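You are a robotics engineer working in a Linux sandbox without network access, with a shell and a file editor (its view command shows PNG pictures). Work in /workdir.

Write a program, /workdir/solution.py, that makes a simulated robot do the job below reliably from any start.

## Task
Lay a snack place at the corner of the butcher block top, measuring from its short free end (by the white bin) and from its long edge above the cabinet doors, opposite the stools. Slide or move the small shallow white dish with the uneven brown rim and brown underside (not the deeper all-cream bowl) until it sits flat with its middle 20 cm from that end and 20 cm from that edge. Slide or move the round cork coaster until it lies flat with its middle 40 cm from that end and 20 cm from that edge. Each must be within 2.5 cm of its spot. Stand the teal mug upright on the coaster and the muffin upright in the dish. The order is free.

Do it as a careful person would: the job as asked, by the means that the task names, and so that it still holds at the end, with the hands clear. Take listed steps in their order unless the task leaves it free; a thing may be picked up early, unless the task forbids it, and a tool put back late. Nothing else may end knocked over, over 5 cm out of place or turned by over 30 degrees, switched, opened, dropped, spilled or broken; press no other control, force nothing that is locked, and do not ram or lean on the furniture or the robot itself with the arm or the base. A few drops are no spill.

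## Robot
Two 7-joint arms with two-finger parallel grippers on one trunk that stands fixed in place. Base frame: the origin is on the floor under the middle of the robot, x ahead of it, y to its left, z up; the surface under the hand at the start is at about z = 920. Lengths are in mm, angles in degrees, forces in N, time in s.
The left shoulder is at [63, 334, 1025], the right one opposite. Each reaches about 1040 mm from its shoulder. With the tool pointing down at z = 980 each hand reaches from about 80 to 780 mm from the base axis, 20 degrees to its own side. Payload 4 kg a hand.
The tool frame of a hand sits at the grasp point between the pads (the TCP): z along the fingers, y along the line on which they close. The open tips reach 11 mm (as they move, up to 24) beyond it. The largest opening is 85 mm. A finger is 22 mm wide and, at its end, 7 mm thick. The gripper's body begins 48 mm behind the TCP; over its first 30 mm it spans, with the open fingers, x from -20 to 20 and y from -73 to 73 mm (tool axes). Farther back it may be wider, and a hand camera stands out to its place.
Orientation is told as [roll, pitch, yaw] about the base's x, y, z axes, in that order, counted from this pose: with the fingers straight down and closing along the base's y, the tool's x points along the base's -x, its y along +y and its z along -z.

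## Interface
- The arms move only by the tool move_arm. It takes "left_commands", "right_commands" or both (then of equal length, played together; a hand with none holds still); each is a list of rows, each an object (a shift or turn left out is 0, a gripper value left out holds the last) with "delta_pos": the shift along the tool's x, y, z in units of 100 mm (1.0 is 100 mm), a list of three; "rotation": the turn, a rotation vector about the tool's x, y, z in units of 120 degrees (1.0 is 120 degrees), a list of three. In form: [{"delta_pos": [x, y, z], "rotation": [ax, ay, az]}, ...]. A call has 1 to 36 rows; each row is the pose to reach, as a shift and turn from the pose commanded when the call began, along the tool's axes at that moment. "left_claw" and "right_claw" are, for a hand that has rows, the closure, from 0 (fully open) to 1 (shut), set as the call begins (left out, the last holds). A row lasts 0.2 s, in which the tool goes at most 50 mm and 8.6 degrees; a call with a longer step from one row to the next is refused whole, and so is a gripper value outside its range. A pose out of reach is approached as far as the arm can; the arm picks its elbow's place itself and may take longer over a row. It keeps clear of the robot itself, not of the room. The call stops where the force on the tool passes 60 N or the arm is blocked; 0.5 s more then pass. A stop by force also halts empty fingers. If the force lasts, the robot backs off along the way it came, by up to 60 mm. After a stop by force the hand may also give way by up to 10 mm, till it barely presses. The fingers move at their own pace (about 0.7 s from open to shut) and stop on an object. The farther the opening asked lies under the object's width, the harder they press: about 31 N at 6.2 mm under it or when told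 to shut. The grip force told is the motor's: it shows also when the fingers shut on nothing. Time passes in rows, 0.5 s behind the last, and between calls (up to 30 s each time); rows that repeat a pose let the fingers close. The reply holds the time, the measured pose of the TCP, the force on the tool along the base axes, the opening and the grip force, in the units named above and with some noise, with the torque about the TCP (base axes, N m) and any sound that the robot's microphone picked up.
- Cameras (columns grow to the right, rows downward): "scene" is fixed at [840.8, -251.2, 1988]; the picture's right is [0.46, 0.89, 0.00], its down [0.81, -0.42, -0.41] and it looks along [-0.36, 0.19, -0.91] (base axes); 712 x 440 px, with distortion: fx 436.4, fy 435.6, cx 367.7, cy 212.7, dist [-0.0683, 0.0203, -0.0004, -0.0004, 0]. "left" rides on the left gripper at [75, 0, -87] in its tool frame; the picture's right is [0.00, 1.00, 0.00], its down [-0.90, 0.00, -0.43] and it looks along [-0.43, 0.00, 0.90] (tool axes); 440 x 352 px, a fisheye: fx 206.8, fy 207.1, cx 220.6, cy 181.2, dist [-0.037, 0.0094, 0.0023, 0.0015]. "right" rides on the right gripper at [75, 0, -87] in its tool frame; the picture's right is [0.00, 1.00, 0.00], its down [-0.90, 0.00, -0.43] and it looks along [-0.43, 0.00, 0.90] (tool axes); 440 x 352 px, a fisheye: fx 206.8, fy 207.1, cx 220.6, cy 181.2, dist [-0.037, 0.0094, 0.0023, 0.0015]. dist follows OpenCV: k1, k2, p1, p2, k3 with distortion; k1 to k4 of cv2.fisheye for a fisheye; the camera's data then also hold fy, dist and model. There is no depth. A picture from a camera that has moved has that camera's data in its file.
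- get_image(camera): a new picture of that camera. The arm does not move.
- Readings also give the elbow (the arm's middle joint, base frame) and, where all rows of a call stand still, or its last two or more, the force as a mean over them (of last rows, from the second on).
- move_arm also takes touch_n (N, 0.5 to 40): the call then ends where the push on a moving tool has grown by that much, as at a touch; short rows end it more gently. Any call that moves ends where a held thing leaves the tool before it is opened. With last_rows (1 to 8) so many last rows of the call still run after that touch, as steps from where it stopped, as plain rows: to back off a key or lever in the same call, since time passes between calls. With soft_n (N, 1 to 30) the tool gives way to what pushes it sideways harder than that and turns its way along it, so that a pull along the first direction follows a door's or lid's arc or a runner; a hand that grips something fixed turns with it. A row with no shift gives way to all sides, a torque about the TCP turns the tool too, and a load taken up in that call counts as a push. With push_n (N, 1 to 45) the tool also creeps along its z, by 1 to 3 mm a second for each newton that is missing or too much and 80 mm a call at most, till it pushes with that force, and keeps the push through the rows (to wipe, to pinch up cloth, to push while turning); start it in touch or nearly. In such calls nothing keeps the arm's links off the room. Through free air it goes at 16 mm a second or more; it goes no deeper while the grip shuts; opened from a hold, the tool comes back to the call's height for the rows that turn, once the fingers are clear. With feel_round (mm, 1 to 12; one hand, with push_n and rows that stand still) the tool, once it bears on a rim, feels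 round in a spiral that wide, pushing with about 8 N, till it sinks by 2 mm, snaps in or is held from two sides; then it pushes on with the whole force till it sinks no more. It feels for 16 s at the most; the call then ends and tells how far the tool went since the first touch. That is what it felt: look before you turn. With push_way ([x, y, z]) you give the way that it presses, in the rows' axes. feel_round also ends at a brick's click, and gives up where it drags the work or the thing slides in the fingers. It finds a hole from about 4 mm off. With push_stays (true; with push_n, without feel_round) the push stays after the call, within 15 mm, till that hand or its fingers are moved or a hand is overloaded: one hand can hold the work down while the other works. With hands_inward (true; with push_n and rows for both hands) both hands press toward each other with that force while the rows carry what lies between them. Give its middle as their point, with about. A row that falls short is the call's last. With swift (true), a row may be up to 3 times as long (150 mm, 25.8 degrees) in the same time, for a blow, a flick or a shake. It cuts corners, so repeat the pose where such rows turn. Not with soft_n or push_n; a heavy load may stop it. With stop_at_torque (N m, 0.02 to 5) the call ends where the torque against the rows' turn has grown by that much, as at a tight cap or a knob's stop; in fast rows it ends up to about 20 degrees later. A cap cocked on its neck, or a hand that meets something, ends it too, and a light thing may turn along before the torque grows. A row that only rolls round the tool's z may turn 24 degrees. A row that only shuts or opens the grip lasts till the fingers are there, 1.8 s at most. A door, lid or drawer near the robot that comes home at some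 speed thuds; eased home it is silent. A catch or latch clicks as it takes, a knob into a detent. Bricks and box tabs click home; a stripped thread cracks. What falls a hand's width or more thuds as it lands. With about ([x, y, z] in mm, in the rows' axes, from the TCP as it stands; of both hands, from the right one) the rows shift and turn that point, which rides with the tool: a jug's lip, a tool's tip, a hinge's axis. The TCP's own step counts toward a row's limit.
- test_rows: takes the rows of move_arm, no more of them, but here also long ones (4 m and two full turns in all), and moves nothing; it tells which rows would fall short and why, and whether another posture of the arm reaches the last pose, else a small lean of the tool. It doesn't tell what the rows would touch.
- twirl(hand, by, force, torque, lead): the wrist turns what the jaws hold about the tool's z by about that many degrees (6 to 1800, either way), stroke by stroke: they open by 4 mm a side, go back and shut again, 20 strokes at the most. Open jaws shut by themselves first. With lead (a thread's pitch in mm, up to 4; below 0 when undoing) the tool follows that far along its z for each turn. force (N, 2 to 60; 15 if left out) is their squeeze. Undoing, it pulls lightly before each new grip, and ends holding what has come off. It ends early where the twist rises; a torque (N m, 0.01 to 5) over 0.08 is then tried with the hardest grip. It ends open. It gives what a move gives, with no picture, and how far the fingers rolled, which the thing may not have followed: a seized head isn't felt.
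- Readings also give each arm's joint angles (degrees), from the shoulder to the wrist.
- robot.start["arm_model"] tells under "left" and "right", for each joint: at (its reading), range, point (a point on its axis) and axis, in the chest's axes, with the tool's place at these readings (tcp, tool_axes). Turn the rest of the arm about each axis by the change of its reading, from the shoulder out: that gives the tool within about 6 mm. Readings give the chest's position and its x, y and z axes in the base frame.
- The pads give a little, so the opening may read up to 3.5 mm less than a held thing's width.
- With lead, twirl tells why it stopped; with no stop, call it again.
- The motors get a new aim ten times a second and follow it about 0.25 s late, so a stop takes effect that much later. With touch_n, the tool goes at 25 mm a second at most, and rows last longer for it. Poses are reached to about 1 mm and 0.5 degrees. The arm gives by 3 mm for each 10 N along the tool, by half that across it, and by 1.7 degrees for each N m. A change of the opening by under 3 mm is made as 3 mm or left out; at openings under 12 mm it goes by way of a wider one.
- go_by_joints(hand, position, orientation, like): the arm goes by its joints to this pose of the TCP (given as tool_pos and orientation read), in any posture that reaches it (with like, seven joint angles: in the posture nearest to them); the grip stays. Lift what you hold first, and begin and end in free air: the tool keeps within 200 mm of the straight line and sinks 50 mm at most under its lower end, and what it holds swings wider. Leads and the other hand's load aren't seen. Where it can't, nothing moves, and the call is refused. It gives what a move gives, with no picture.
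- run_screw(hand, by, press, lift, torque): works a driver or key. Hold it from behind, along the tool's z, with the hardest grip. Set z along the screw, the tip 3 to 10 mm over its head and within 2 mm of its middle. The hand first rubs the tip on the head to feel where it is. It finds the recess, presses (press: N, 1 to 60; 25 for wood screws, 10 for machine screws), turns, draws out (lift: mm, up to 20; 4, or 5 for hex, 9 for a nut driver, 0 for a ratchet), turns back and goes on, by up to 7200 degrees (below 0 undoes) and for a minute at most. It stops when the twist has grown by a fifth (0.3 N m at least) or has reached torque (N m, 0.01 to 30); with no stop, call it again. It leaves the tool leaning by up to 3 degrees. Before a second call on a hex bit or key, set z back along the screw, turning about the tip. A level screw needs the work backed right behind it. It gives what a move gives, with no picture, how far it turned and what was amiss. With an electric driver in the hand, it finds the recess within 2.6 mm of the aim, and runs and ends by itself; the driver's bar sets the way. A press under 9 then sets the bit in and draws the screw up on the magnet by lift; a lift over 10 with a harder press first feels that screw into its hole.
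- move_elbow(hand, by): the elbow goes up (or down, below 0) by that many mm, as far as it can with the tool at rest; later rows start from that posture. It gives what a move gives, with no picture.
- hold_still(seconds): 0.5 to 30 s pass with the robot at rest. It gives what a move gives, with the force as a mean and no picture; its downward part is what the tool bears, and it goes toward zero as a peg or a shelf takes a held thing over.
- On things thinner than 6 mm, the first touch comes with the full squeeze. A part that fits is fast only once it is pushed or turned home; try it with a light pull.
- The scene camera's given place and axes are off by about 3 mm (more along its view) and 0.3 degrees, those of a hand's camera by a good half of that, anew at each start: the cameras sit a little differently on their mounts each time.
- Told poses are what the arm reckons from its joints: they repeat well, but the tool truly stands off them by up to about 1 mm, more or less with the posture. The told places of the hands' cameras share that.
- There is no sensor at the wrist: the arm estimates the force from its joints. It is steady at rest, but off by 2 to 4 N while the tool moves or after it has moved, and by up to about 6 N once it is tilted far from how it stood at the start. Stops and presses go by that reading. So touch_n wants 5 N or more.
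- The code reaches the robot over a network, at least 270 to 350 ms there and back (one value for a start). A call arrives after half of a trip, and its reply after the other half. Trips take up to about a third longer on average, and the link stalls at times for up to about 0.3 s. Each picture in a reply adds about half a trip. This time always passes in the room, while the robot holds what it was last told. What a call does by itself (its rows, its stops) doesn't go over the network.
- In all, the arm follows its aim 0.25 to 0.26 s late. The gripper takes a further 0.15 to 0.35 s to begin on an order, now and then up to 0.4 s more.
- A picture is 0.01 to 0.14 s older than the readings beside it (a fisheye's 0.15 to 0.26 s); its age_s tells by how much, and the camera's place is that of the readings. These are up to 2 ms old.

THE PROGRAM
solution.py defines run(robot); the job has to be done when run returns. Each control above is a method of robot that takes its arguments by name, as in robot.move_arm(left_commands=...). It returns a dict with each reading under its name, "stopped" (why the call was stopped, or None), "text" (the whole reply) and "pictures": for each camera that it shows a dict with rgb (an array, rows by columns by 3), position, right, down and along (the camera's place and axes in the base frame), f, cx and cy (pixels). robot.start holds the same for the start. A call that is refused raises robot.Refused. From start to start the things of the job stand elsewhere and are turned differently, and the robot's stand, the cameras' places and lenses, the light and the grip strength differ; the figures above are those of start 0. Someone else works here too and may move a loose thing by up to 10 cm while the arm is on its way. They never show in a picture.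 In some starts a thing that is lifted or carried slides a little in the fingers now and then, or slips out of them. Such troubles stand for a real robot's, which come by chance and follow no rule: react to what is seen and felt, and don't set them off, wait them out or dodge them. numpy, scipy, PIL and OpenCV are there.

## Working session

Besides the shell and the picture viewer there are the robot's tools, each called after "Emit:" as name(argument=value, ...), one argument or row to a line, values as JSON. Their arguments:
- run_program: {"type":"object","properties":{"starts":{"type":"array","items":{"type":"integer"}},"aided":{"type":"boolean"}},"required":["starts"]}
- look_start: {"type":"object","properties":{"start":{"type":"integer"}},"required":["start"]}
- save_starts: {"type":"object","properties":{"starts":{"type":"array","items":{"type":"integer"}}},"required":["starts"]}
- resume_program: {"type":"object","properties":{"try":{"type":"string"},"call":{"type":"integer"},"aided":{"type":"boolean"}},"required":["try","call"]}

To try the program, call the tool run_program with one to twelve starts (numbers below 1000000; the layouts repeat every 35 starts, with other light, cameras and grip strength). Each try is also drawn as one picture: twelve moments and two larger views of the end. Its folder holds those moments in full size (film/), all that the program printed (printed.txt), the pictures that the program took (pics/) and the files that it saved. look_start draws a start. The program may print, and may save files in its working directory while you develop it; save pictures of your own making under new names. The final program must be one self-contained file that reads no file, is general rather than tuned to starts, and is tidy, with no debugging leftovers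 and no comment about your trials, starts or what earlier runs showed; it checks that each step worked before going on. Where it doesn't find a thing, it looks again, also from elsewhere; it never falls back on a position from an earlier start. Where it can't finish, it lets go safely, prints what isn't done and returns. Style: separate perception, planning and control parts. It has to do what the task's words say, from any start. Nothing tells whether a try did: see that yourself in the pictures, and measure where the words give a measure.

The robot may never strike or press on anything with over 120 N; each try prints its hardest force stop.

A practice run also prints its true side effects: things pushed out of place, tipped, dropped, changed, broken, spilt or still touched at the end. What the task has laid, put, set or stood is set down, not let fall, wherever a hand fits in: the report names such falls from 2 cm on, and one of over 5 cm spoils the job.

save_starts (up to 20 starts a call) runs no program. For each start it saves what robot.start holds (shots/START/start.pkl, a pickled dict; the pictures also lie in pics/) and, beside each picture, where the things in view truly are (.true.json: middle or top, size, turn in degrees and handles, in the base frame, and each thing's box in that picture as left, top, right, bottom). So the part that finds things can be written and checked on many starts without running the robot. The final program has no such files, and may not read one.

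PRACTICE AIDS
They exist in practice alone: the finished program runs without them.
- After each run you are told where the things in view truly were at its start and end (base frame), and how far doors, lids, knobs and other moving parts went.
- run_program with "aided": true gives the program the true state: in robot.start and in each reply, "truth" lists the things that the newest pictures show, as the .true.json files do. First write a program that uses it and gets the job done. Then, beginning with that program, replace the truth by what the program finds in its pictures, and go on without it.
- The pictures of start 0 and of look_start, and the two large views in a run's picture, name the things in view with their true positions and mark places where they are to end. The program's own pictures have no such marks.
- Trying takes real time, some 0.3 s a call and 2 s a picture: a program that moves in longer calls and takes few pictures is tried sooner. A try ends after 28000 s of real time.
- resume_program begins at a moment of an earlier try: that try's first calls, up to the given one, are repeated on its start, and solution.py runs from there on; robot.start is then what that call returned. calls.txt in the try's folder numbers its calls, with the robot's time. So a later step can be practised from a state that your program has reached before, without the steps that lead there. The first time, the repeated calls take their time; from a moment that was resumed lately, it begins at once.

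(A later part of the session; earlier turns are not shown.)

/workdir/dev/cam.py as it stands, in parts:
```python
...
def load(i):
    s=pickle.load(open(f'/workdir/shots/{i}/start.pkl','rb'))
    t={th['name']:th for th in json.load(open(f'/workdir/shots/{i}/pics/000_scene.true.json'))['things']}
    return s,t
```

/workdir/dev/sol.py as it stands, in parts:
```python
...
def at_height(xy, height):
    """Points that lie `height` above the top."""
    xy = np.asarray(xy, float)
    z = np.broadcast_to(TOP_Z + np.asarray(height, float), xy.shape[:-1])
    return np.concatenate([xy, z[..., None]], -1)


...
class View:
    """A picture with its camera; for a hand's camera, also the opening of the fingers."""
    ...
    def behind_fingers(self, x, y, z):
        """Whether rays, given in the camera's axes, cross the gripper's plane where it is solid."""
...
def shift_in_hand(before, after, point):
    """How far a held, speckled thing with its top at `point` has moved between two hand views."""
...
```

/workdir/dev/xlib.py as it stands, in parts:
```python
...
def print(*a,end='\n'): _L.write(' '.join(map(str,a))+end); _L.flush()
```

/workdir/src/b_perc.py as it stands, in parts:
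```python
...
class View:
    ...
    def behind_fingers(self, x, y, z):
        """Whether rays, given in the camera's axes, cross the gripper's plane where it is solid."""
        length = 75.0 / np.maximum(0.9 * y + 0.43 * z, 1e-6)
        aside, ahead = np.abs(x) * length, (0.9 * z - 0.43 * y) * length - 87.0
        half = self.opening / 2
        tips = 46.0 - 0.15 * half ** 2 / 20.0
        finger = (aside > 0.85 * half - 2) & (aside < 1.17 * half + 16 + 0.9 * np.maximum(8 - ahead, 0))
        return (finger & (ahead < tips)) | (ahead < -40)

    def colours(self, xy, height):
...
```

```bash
            goal = things[BASE_OF[name]].xy if name in BASE_OF else top.place(*SPOTS[name])
            blocker = in_the_way(name, goal, things) if name in SPOTS else None
            if blocker:
                name, goal = blocker, free_place(blocker, things[blocker].xy, self.lookout.room(blocker))
            if self.move(name, goal):
                return True
        return False

    def move(self, name, goal):
        """Move a thing to a goal, or toward it if no one grip reaches both places."""
        thing = self.lookout.things[name]
        base = BASE_OF.get(name)
        on_base = thing.floor > 0 or floor_under(name, goal, self.lookout.things) > 0
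        room = self.lookout.room(name, base if on_base else None)
        grip = choose_grip(name, thing, goal, room, self.failed_ways[name])
        if grip is None:
            room = self.lookout.room(name)
            goal = free_place(name, (thing.xy + goal) / 2, room)
            grip = choose_grip(name, thing, goal, room, self.failed_ways[name])
        if grip is None:
            return False
        move = Move(self.arms, self.lookout, name, goal, grip, room)
        try:
            move.run()
        except Setback:
            if move.in_hand:
                self.failed_ways[name].append(grip.heading(thing.xy))
            self.lookout.things.pop(name, None)
            raise
        self.lookout.locate(name, [goal])
        return True


def run(robot):
    job = Job(robot)
    job.run()
    try:
        job.arms.park()
    except Setback as setback:
        print(f"The hands aren't parked: {setback}.")
    unmet = job.unmet()
    print("Not done: " + "; ".join(GOAL_WORDS[name] for name in unmet) + "." if unmet
          else "The snack place is laid.")
E
sed -i 's/from dataclasses import dataclass/from dataclasses import dataclass, replace/' src/a_head.py
cat > dev/wrap.py <<'E'


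# ---- practice logging only
import pickle as _pk
_run=run
def run(robot):
    np.set_printoptions(precision=1,suppress=True,linewidth=200)
    L=open('log.txt','w'); truth={}; snaps=[]; last={'t':0}
    def log(*a): L.write(' '.join(map(str,a))+'\n'); L.flush()
    TN=dict(dish='game dish',coaster='coaster',mug='mug',muffin='muffin')
    def note(r):
        t=r.get('truth')
        for th in ((t['things'] if isinstance(t,dict) else t) if t else []): truth[th['name']]=th
    def txy(n):
        if TN[n] not in truth: return np.zeros(2)
        t=truth[TN[n]]; c=np.array(t['centre'][:2]); return c-19.5*unit(t['yaw']) if n=='mug' else c
    note(robot.start)
    class P:
        start=robot.start; Refused=robot.Refused; n=0
        def move_arm(s,**k):
            r=robot.move_arm(**k); note(r); s.n+=1; h='left' if 'left_commands' in k else 'right'
            cur=last.get('name'); t=truth.get(TN.get(cur),None)
            log(f"  #{s.n} t={r['time_s']} {h} rows={len(k[h+'_commands'])}",{a:(round(b,2) if isinstance(b,float) else b) for a,b in k.items() if 'commands' not in a and a!='push_way'},r[h+'_tool_pos'],'F',r[h+'_wrist_force'],'w',r[h+'_width'],r[h+'_finger_force'],(f"| {cur} {txy(cur)} z{t['centre'][2]} tilt{t['tilt']} yaw{t['yaw']}" if t else ''),('STOP '+r['stopped'][:75]) if r['stopped'] else '')
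            last['w']=r[h+'_width']; return r
        def get_image(s,camera):
            r=robot.get_image(camera=camera); note(r); s.n+=1
            snaps.append(dict(tag=f"#{s.n} {last.get('name')}",cam=camera,pic=r['pictures'][camera],truth=dict(truth),opening=last.get('w'))); log(f'  #{s.n} picture',camera,len(snaps)-1); return r
    g=globals()
    def wrap(n,f):
        o=g[n]
        def w(*a,**k): r=o(*a,**k); f(r,*a,**k); return r
        g[n]=w
    wrap('candidates',lambda r,n,v,*a,**k: log('cand',n,[(round(float(s),2),(xy-txy(n)).round().tolist()) for s,xy in r[:3]]))
    wrap('sight',lambda r,n,*a: r and log('sight',n,r.xy,'err',r.xy-txy(n),'floor',r.floor,'handle',r.handle))
    wrap('fit_top',lambda r,*a: log('top',r))
    wrap('shift_in_hand',lambda r,*a: log('SHIFT',round(r,1)))
    def gr(r,n,th,goal,*a): last['name']=n; log('GRIP',n,th.xy,goal,r)
    wrap('choose_grip',gr)
    oc=Move.cradle
    def cr(s): log('WIDTH',round(np.ptp(s.thing.outline@unit(s.grip.heading(s.thing.xy)+90)),1),'relyaw',round(wrapped(truth.get('muffin',{'yaw':0})['yaw']-s.grip.heading(s.thing.xy)))); oc(s)
    Move.cradle=cr
    import builtins
    g['print']=lambda *a:(log('PRINT',*a),builtins.print(*[str(x)[:110] for x in a]))
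    try: _run(P())
    finally: _pk.dump(snaps,open('snaps.pkl','wb'))
E
cat > dev/build.sh <<'E'
cd /workdir; cat src/a_head.py src/b_perc.py src/c_plan.py src/d_ctrl.py src/e_job.py > solution.py; cp solution.py dev/sol.py
[ "$1" = dev ] && cat dev/wrap.py >> solution.py
python -m py_compile solution.py && wc -l solution.py
E
bash dev/build.sh dev
cat > dev/p1.py <<'E'
import sys,time; sys.path.insert(0,'dev')
from cam import load
from sol import *
TN=dict(dish='game dish',coaster='coaster',mug='mug',muffin='muffin')
def true_xy(t,n):
    c=np.array(t[TN[n]]['centre'][:2]); return c-19.5*unit(t['mug']['yaw']) if n=='mug' else c
ims=[]
for i in range(35):
    s,t=load(i); v=View(s['pictures']['scene']); tx,ty,_=t['butcher block top']['top']; c=np.array([tx-510,ty+730]); top=Top(c,0.)
    things={n:Thing(true_xy(t,n),handle=t['mug']['yaw'] if n=='mug' else None) for n in SHAPES}
    g=Grid(c+(-50,-1150),c+(700,50),4.0); m=clutter_in(v,g,top,things); m&=(g.xy[...,0]>c[0]+285)&((g.xy[...,1]<c[1]-730)|(g.xy[...,0]>c[0]+620))
    g2=Grid(c+(-50,-1150),c+(700,50),3.2); im=v.colours(g2.xy,0).rgb.astype(np.uint8).copy(); out=[]; t0=time.time()
    for n,col in zip(SHAPES,[(0,0,255),(255,0,0),(0,0,0),(0,255,0)]):
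        goal=things[BASE_OF[n]].xy if n in BASE_OF else top.place(*SPOTS[n])
        assert n not in SPOTS or not in_the_way(n,goal,things),(i,n)
        room=Room(top,g,m,{k:x for k,x in things.items() if k not in(n,BASE_OF.get(n))})
        gr=choose_grip(n,things[n],goal,room,[])
        if gr is None: out.append(n+' NONE'); continue
        r,cost=find_route(n,things[n],gr,goal,room); cr=room.crowding(n,things[n],gr,r)
        out.append(f'{n} {gr.hand[0]} L{gr.lean} s{gr.skew} c{cr[0]:.0f}/{cr.max():.0f}/{cr[-1]:.0f}')
        cv2.polylines(im,[np.stack(g2.cell(r)[::-1],-1).astype(np.int32)],False,col,2)
        things[n]=Thing(goal,7. if n in BASE_OF else 0.)
    print(i,' | '.join(out),round(time.time()-t0,1)); cv2.putText(im,str(i),(2,16),0,.6,(255,255,255),2); ims.append(im)
cv2.imwrite('dev/s.png',np.vstack([np.hstack(ims[j:j+5]) for j in range(0,35,5)])[...,::-1])
E
python dev/p1.py
```

```text
1154 solution.py
0 dish l L22 s0 c0/0/0 | muffin r L24 s0 c0/0/0 | coaster r L0 s0 c2/2/0 | mug r L0 s0 c0/0/0 2.8
1 dish l L22 s0 c0/0/0 | muffin r L24 s0 c0/0/0 | coaster r L0 s0 c3/3/0 | mug r L0 s0 c27/27/0 2.7
2 dish l L22 s0 c0/0/0 | muffin l L30 s0 c0/0/0 | coaster r L10 s45 c2/2/0 | mug r L8 s0 c0/0/0 2.4
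3 dish l L22 s0 c0/0/0 | muffin l L42 s0 c0/0/0 | coaster r L10 s45 c2/2/0 | mug r L0 s0 c0/0/0 2.4
4 dish l L22 s0 c0/0/0 | muffin l L12 s0 c0/0/0 | coaster r L0 s0 c2/2/0 | mug l L0 s0 c0/0/0 2.6
5 dish l L22 s0 c0/0/0 | muffin r L18 s0 c0/0/0 | coaster r L0 s45 c2/2/0 | mug r L0 s0 c0/0/0 2.4
6 dish l L22 s0 c0/0/0 | muffin r L42 s-20 c0/0/0 | coaster r L10 s0 c2/2/0 | mug r L8 s-30 c0/0/0 2.5
7 dish l L22 s0 c0/0/0 | muffin r L30 s0 c0/0/0 | coaster r L10 s45 c2/2/0 | mug l L0 s0 c0/0/0 2.3
8 dish l L22 s0 c0/0/0 | muffin l L18 s0 c1/1/0 | coaster r L0 s0 c1/1/0 | mug r L0 s0 c0/0/0 2.3
9 dish l L22 s0 c0/0/0 | muffin r L18 s0 c0/0/0 | coaster r L0 s0 c2/2/0 | mug r L0 s0 c0/0/0 2.3
10 dish l L22 s0 c0/0/0 | muffin r L18 s20 c0/0/0 | coaster r L0 s0 c2/2/0 | mug l L0 s0 c0/0/0 2.5
11 dish l L22 s0 c1/1/0 | muffin r L30 s0 c0/0/0 | coaster r L0 s45 c2/2/0 | mug r L0 s0 c2/2/0 2.5
12 dish l L22 s0 c0/0/0 | muffin l L12 s0 c0/0/0 | coaster r L0 s0 c2/2/0 | mug r L0 s0 c0/0/0 2.4
13 dish l L22 s0 c1/1/0 | muffin l L12 s0 c0/0/0 | coaster r L0 s0 c2/2/0 | mug r L0 s0 c0/0/0 2.5
14 dish l L22 s0 c0/0/0 | muffin l L12 s0 c0/0/0 | coaster r L10 s0 c2/2/0 | mug r L8 s0 c0/0/0 2.4
15 dish l L22 s0 c0/0/0 | muffin r L24 s0 c0/0/0 | coaster r L0 s45 c2/2/0 | mug r L0 s0 c0/0/0 2.6
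16 dish l L22 s0 c0/0/0 | muffin l L36 s0 c0/0/0 | coaster r L0 s45 c2/2/0 | mug r L0 s0 c0/0/0 2.4
17 dish l L22 s0 c0/0/0 | muffin r L24 s0 c0/0/0 | coaster r L0 s45 c2/2/0 | mug r L0 s0 c0/0/0 2.6
18 dish l L22 s0 c0/0/0 | muffin r L24 s0 c0/0/0 | coaster r L0 s45 c2/2/0 | mug r L0 s0 c0/0/0 2.6
19 dish l L22 s0 c0/0/0 | muffin r L36 s0 c3/3/0 | coaster r L0 s0 c2/2/0 | mug r L0 s0 c0/0/0 2.5
20 dish l L22 s0 c0/0/0 | muffin r L18 s0 c0/0/0 | coaster r L0 s0 c2/2/0 | mug r L0 s0 c0/0/0 2.5
21 dish l L22 s0 c0/0/0 | muffin r L12 s0 c0/0/0 | coaster r L0 s45 c2/2/0 | mug l L0 s0 c4/4/0 2.6
22 dish l L22 s0 c0/0/0 | muffin l L48 s0 c4/4/0 | coaster r L10 s45 c2/2/0 | mug l L8 s0 c0/0/0 2.5
23 dish l L22 s0 c0/0/0 | muffin r L36 s20 c1/1/0 | coaster r L0 s45 c2/2/0 | mug r L0 s0 c2/2/0 2.7
24 dish l L22 s0 c0/0/0 | muffin l L12 s0 c0/0/0 | coaster r L0 s0 c2/2/0 | mug r L0 s0 c1/1/0 2.5
25 dish l L22 s0 c0/0/0 | muffin l L18 s0 c0/0/0 | coaster r L10 s0 c3/3/0 | mug r L8 s-30 c0/0/0 2.5
26 dish l L22 s0 c0/0/0 | muffin l L18 s0 c0/0/0 | coaster r L10 s45 c2/2/0 | mug r L0 s0 c0/0/0 2.4
27 dish l L22 s0 c0/0/0 | muffin l L18 s0 c0/0/0 | coaster r L10 s45 c2/2/0 | mug r L0 s0 c0/0/0 2.4
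28 dish l L22 s0 c0/0/0 | muffin r L12 s0 c0/0/0 | coaster r L0 s45 c2/2/0 | mug r L0 s-60 c1/1/0 2.4
29 dish l L22 s0 c0/0/0 | muffin r L18 s0 c0/0/0 | coaster r L0 s0 c2/2/0 | mug l L0 s0 c0/0/0 2.6
30 dish l L22 s0 c0/0/0 | muffin l L18 s0 c0/0/0 | coaster r L0 s0 c2/2/0 | mug r L0 s0 c0/0/0 2.5
31 dish l L22 s0 c0/0/0 | muffin l L18 s0 c0/0/0 | coaster r L0 s45 c2/2/0 | mug r L0 s0 c0/0/0 2.6
32 dish l L22 s0 c0/0/0 | muffin r L24 s0 c0/0/0 | coaster r L0 s0 c2/2/0 | mug l L0 s0 c0/0/0 2.5
33 dish l L22 s0 c0/0/0 | muffin r L24 s0 c2/2/0 | coaster r L0 s0 c3/3/0 | mug r L0 s0 c0/0/0 2.5
34 dish l L22 s0 c0/0/0 | muffin r L12 s0 c0/0/0 | coaster r L0 s45 c2/2/0 | mug r L0 s0 c0/0/0 2.4
```

View /workdir/dev/s.png

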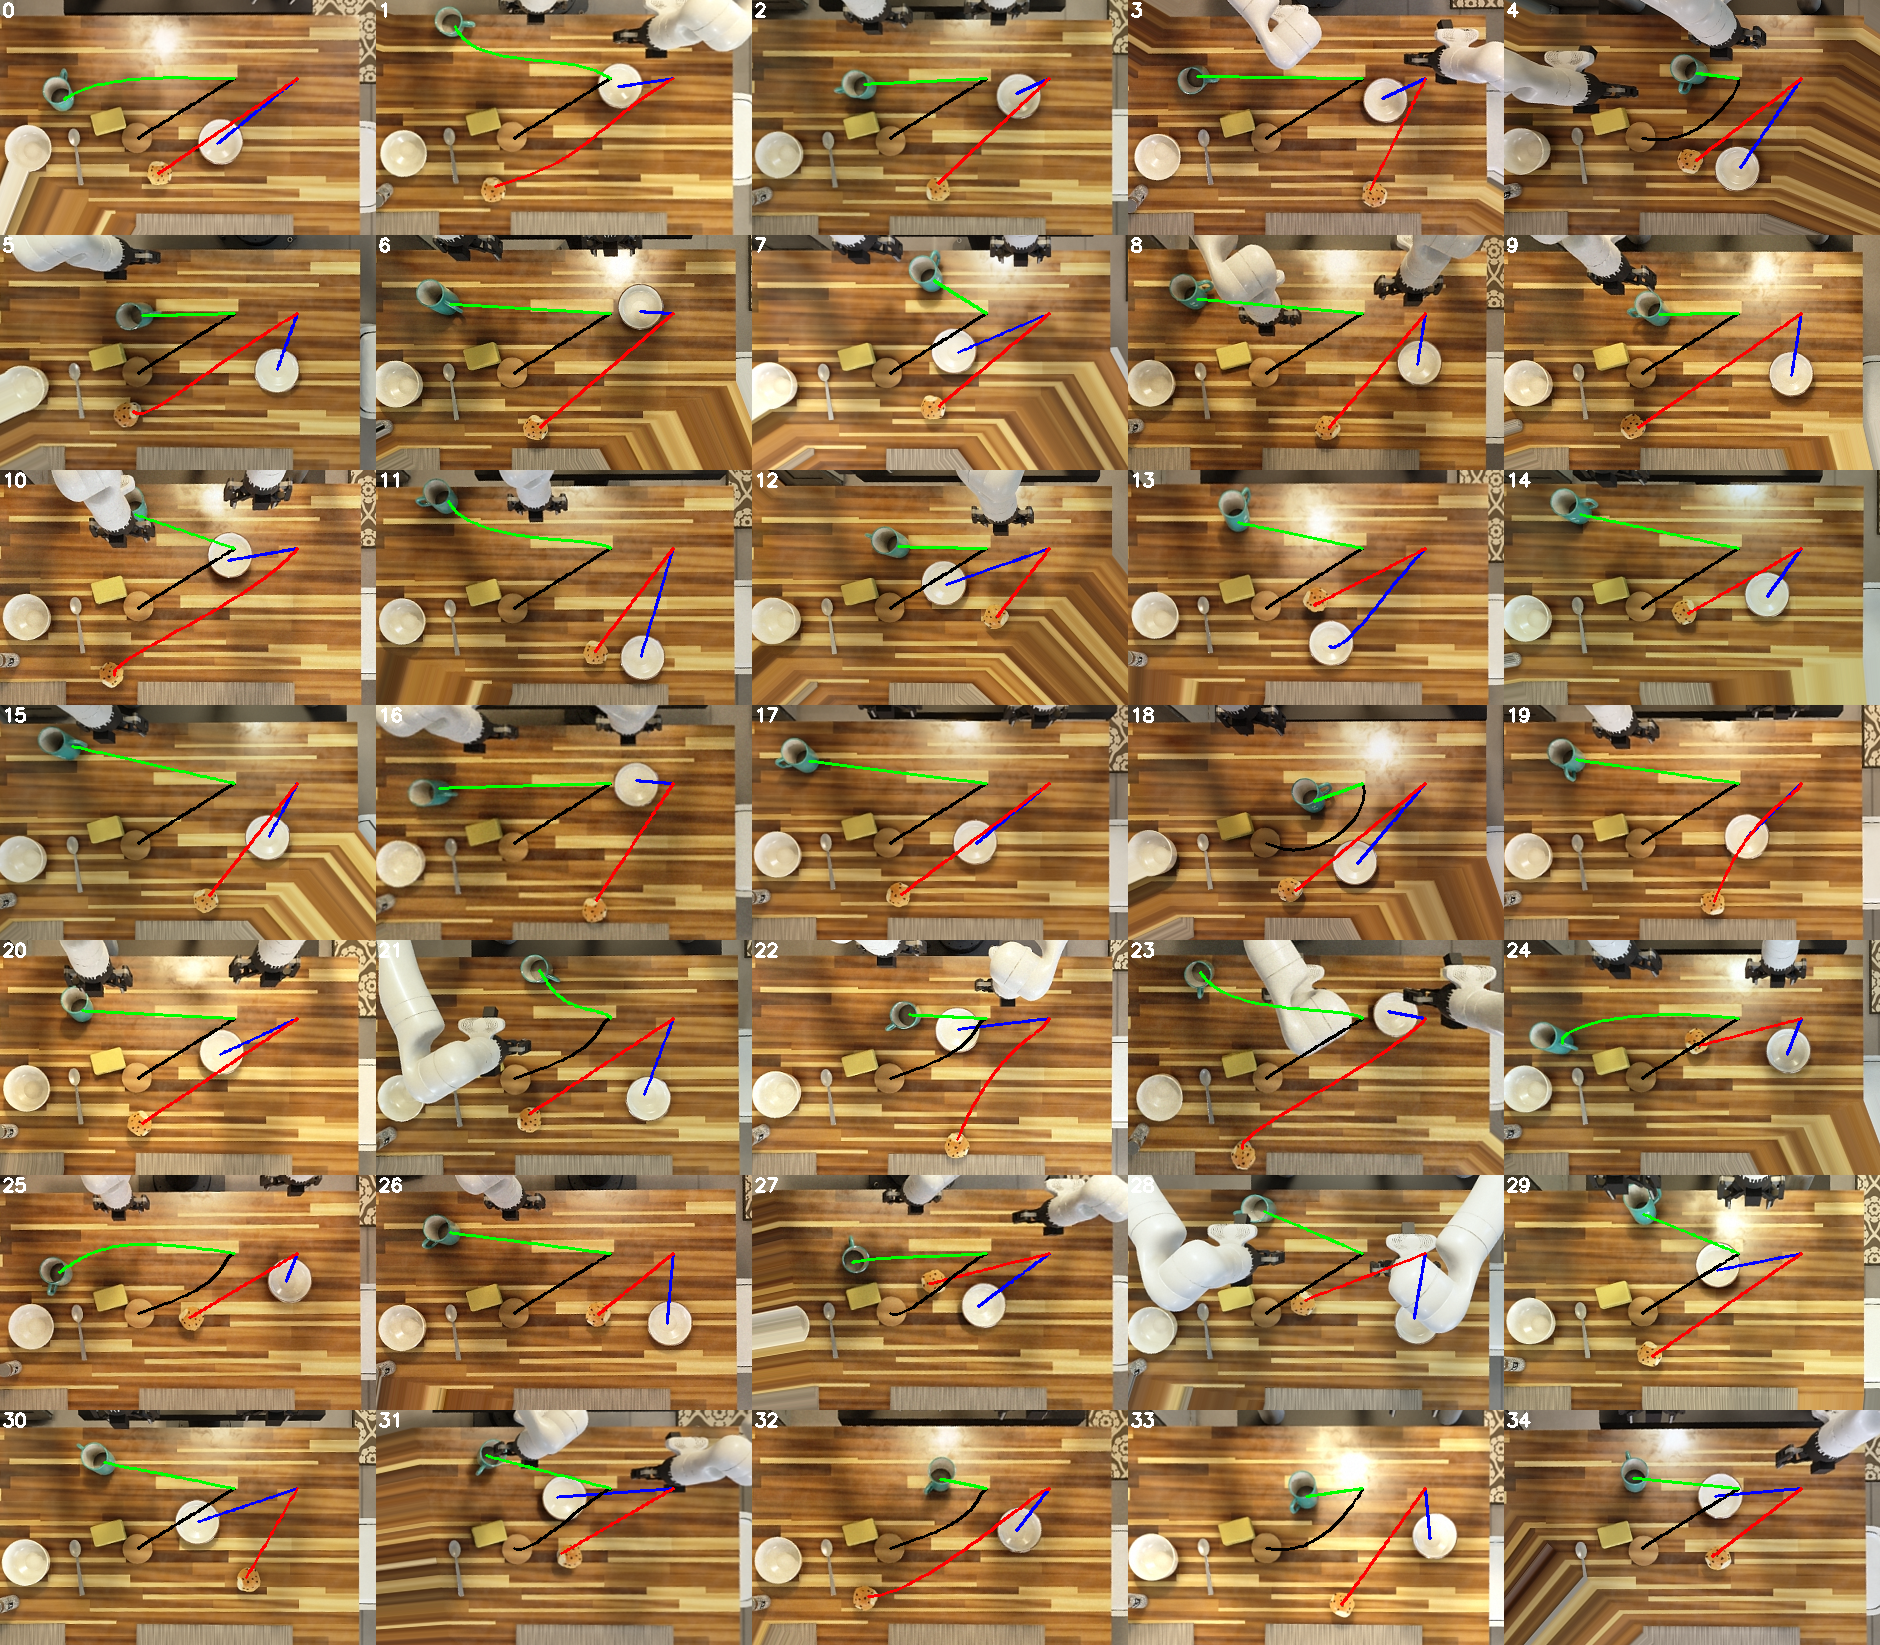

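```bash
cd /workdir && cat > dev/t10.py <<'E'
import sys,pickle,glob; sys.path.insert(0,'dev')
from sol import *
ims=[]
S=pickle.load(open('runs/010_start0/snaps.pkl','rb')); T=pickle.load(open('runs/005_start1/snaps.pkl','rb'))
print([s['tag'] for s in T])
for s,o in [(S[0],85),(S[2],34),(S[3],6),(T[5],63)]:
    v=View(s['pic'],o); r,c=np.mgrid[:352,:440]; a=(c-v.centre[0])/v.focal[0]; b=(r-v.centre[1])/v.focal[1]; t=np.hypot(a,b)+1e-9; th=t*(1+.037*t*t)
    m=v.behind_fingers(np.sin(th)*a/t,np.sin(th)*b/t,np.cos(th)); im=s['pic']['rgb'].copy(); im[m^ndimage.binary_erosion(m)]=(255,0,0); ims.append(im)
cv2.imwrite('dev/s.png',np.hstack(ims)[...,::-1])
for f in sorted(glob.glob('runs/00[45]*/snaps.pkl')):
    S=[s for s in pickle.load(open(f,'rb')) if s['cam']!='scene']; ref=None; out=[]
    for s in S:
        if s['tag']=='mf grip': ref=s
        elif ref and s['tag'] in('mf lift','mf over','mf down'):
            v0,v1=View(ref['pic']),View(s['pic']); c0=np.array(ref['truth']['muffin']['centre']); c1=np.array(s['truth']['muffin']['centre'])
            d=v1.axes@(c1-v1.position)-v0.axes@(c0-v0.position)
            out.append('%s est %.1f true %.1f tilt %d'%(s['tag'],shift_in_hand(v0,v1,at_height(c0[:2],70)),np.linalg.norm(d),s['truth']['muffin']['tilt']))
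    print(f[5:16],out)
E
python dev/t10.py
```

```text
['s', 'mf hi', 'mf pre', 'pre', 'mf at', 'mf grip', 'lift', 'mf lift', 'moved', 'mf left', 'left']
004_start0/ ['mf lift est 1.5 true 0.5 tilt 0', 'mf over est 1.7 true 1.3 tilt 0', 'mf down est 3.6 true 1.9 tilt 0']
005_start0/ ['mf lift est 0.5 true 0.6 tilt 0']
005_start1/ ['mf lift est 2.9 true 1.0 tilt 2']
005_start2/ ['mf lift est 0.0 true 0.6 tilt 1']
005_start3/ ['mf lift est 0.0 true 1.0 tilt 0']
005_start4/ ['mf lift est inf true 4.4 tilt 20']
005_start5/ ['mf lift est inf true 13.6 tilt 9']
005_start6/ ['mf lift est 0.3 true 1.1 tilt 0']
005_start7/ ['mf lift est inf true 5.3 tilt 17']
005_start8/ ['mf lift est inf true 12.4 tilt 0']
005_start9/ ['mf lift est 0.2 true 0.9 tilt 0']
```

View /workdir/dev/s.png

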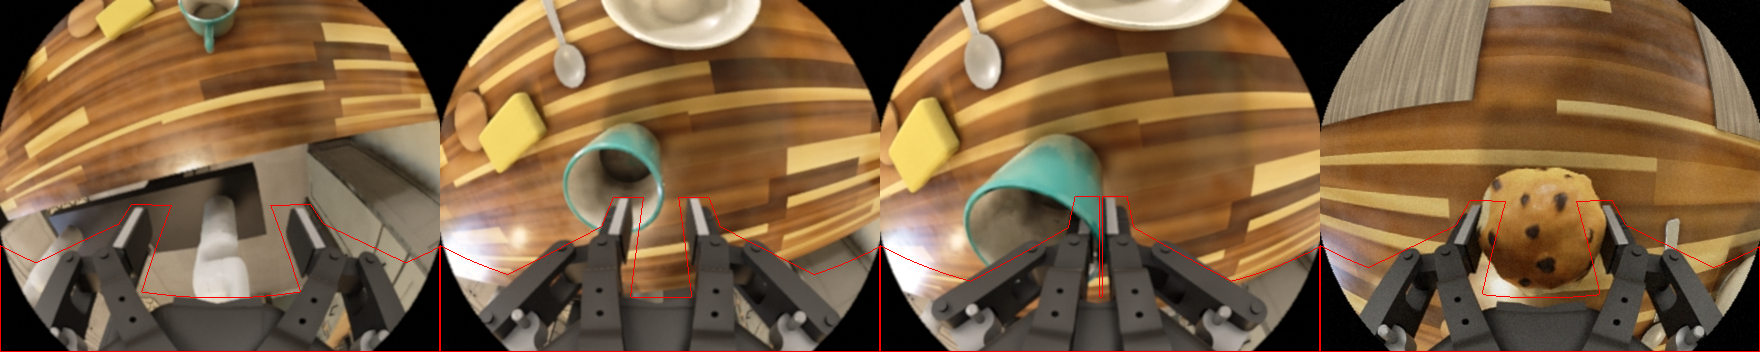

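```bash
cd /workdir && python - <<'E'
s=open('src/b_perc.py').read()
s=s.replace('''        tips = 46.0 - 0.15 * half ** 2 / 20.0
        finger = (aside > 0.85 * half - 2) & (aside < 1.17 * half + 16 + 0.9 * np.maximum(8 - ahead, 0))
        return (finger & (ahead < tips)) | (ahead < -40)
''','''        finger = (aside > 0.92 * half - 1) & (aside < 1.17 * half + 16 + 0.9 * np.maximum(8 - ahead, 0))
        return (finger & (ahead < 48 - 0.3 * half)) | (ahead < -40)
''')
open('src/b_perc.py','w').write(s)
E
bash dev/build.sh dev
```

```text
1153 solution.py
```

Emit:
run_program(
  starts=[0,1,5,8],
  aided=true,
)

```text
start 0: the program ran to its end; ended at 263 s after 113 calls; force stops 0; side effects: none; picture: runs/011_start0/film.png
truly, at the start (base frame, mm): game dish middle [678.0, 55.0, 941.0], turned -5.0 degrees; butcher block top top [780.0, -220.0, 920.0], turned 90.0 degrees; coaster middle [660.0, -200.0, 923.0], turned 90.0 degrees; mug middle [519.0, -432.0, 968.0], turned 166.0 degrees; muffin middle [774.0, -134.0, 957.0], turned 104.0 degrees; sponge middle [610.0, -290.0, 934.0]
truly, at the end (base frame, mm): game dish middle [470.0, 311.0, 941.0], turned 15.0 degrees; butcher block top top [780.0, -220.0, 920.0], turned 90.0 degrees; coaster middle [468.0, 105.0, 923.0], turned 124.0 degrees; mug middle [456.0, 94.0, 975.0], turned -137.0 degrees; muffin middle [469.0, 311.0, 964.0], turned 145.0 degrees
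The snack place is laid.

start 1: the program ran to its end; ended at 370 s after 187 calls; force stops 0; side effects: none; picture: runs/011_start1/film.png
truly, at the start (base frame, mm): game dish middle [496.0, 84.0, 941.0], turned 5.0 degrees; butcher block top top [780.0, -270.0, 920.0], turned 90.0 degrees; coaster middle [660.0, -250.0, 923.0], turned 90.0 degrees; mug middle [305.0, -419.0, 968.0], turned 85.0 degrees; muffin middle [814.0, -309.0, 957.0], turned 100.0 degrees; sponge middle [610.0, -340.0, 934.0]
truly, at the end (base frame, mm): game dish middle [475.0, 260.0, 941.0], turned 23.0 degrees; butcher block top top [780.0, -270.0, 920.0], turned 90.0 degrees; coaster middle [541.0, -57.0, 923.0], turned 112.0 degrees; mug middle [305.0, -419.0, 968.0], turned 85.0 degrees; muffin middle [478.0, 258.0, 964.0], turned 151.0 degrees
Starting over: the right hand didn't get where it was sent: stopped in row 3 (right hand): the held thing left
Starting over: the right hand didn't get where it was sent: stopped in row 1 (right hand): the held thing left
Starting over: the right hand didn't get where it was sent: stopped in row 3 (right hand): the held thing left
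Starting over: the right hand didn't get where it was sent: it fell short.
Starting over: the muffin shifted in the fingers.
Starting over: the right hand didn't get where it was sent: it fell short.
Starting over: the right hand didn't get where it was sent: it fell short.
Starting over: the right hand didn't get where it was sent: it fell short.
Starting over: the right hand didn't get where it was sent: it fell short.
Starting over: the right hand didn't get where it was sent: it fell short.
Starting over: the right hand didn't get where it was sent: it fell short.
Starting over: the right hand didn't get where it was sent: it fell short.
Starting over: the right hand didn't get where it was sent: it fell short.
Starting over: the right hand didn't get where it was sent: it fell short.
Starting over: the right hand didn't get where it was sent: it fell short.
Starting over: the right hand didn't get where it was sent: it fell short.
Starting over: the right hand didn't get where it was sent: it fell short.
Starting over: the right hand didn't get where it was sent: it fell short.
Not done: the coaster on its spot; the mug upright on the coaster.

start 5: the program ran to its end; ended at 379 s after 174 calls; force stops 0; side effects: none; picture: runs/011_start5/film.png
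truly, at the start (base frame, mm): game dish middle [648.0, 146.0, 941.0], turned 63.0 degrees; butcher block top top [780.0, -320.0, 920.0], turned 90.0 degrees; coaster middle [660.0, -300.0, 923.0], turned 90.0 degrees; mug middle [475.0, -267.0, 968.0], turned 96.0 degrees; muffin middle [782.0, -313.0, 957.0], turned 28.0 degrees; sponge middle [610.0, -390.0, 934.0]
truly, at the end (base frame, mm): game dish middle [476.0, 205.0, 941.0], turned 61.0 degrees; butcher block top top [780.0, -320.0, 920.0], turned 90.0 degrees; coaster middle [477.0, 4.0, 923.0], turned 124.0 degrees; mug middle [466.0, 16.0, 975.0], turned 131.0 degrees; muffin middle [478.0, 208.0, 964.0], turned 69.0 degrees
Starting over: the right hand didn't get where it was sent: stopped in row 3 (right hand): the held thing left
Starting over: the muffin shifted in the fingers.
Starting over: the muffin shifted in the fingers.
The snack place is laid.

start 8: the program ran to its end; ended at 626 s after 316 calls; force stops 0; side effects: none; picture: runs/011_start8/film.png
truly, at the start (base frame, mm): game dish middle [532.0, 335.0, 941.0], turned -126.0 degrees; butcher block top top [680.0, -170.0, 920.0], turned 90.0 degrees; coaster middle [560.0, -150.0, 923.0], turned 90.0 degrees; mug middle [317.0, -350.0, 968.0], turned 112.0 degrees; muffin middle [734.0, 54.0, 957.0], turned -23.0 degrees; sponge middle [510.0, -240.0, 934.0]; spoon middle [621.0, -340.0, 923.0], turned 98.0 degrees
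truly, at the end (base frame, mm): game dish middle [375.0, 361.0, 941.0], turned -120.0 degrees; butcher block top top [680.0, -170.0, 920.0], turned 90.0 degrees; coaster middle [560.0, -150.0, 923.0], turned 90.0 degrees; mug middle [317.0, -350.0, 968.0], turned 112.0 degrees; muffin middle [528.0, 250.0, 957.0], turned 9.0 degrees
Starting over: the muffin isn't between the fingers.
Starting over: the muffin isn't between the fingers.
Starting over: the muffin isn't between the fingers.
Starting over: the left hand didn't get where it was sent: stopped in row 18 (left hand): the held thing left 
Starting over: the left hand didn't get where it was sent: stopped in row 3 (left hand): the held thing left t
Starting over: the right hand didn't get where it was sent: stopped in row 2 (right hand): the held thing left
Starting over: the muffin isn't between the fingers.
Starting over: the muffin isn't between the fingers.
Starting over: the muffin isn't between the fingers.
Starting over: the muffin isn't between the fingers.
Starting over: the muffin isn't between the fingers.
Starting over: the muffin isn't between the fingers.
Starting over: the muffin isn't between the fingers.
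Starting over: the muffin isn't between the fingers.
Starting over: the muffin isn't between the fingers.
Starting over: the muffin isn't between the fingers.
Starting over: the muffin isn't between the fingers.
Starting over: the muffin isn't between the fingers.
Starting over: the muffin isn't between the fingers.
Not done: the muffin upright in the dish; the coaster on its spot; the mug upright on the coaster.
```

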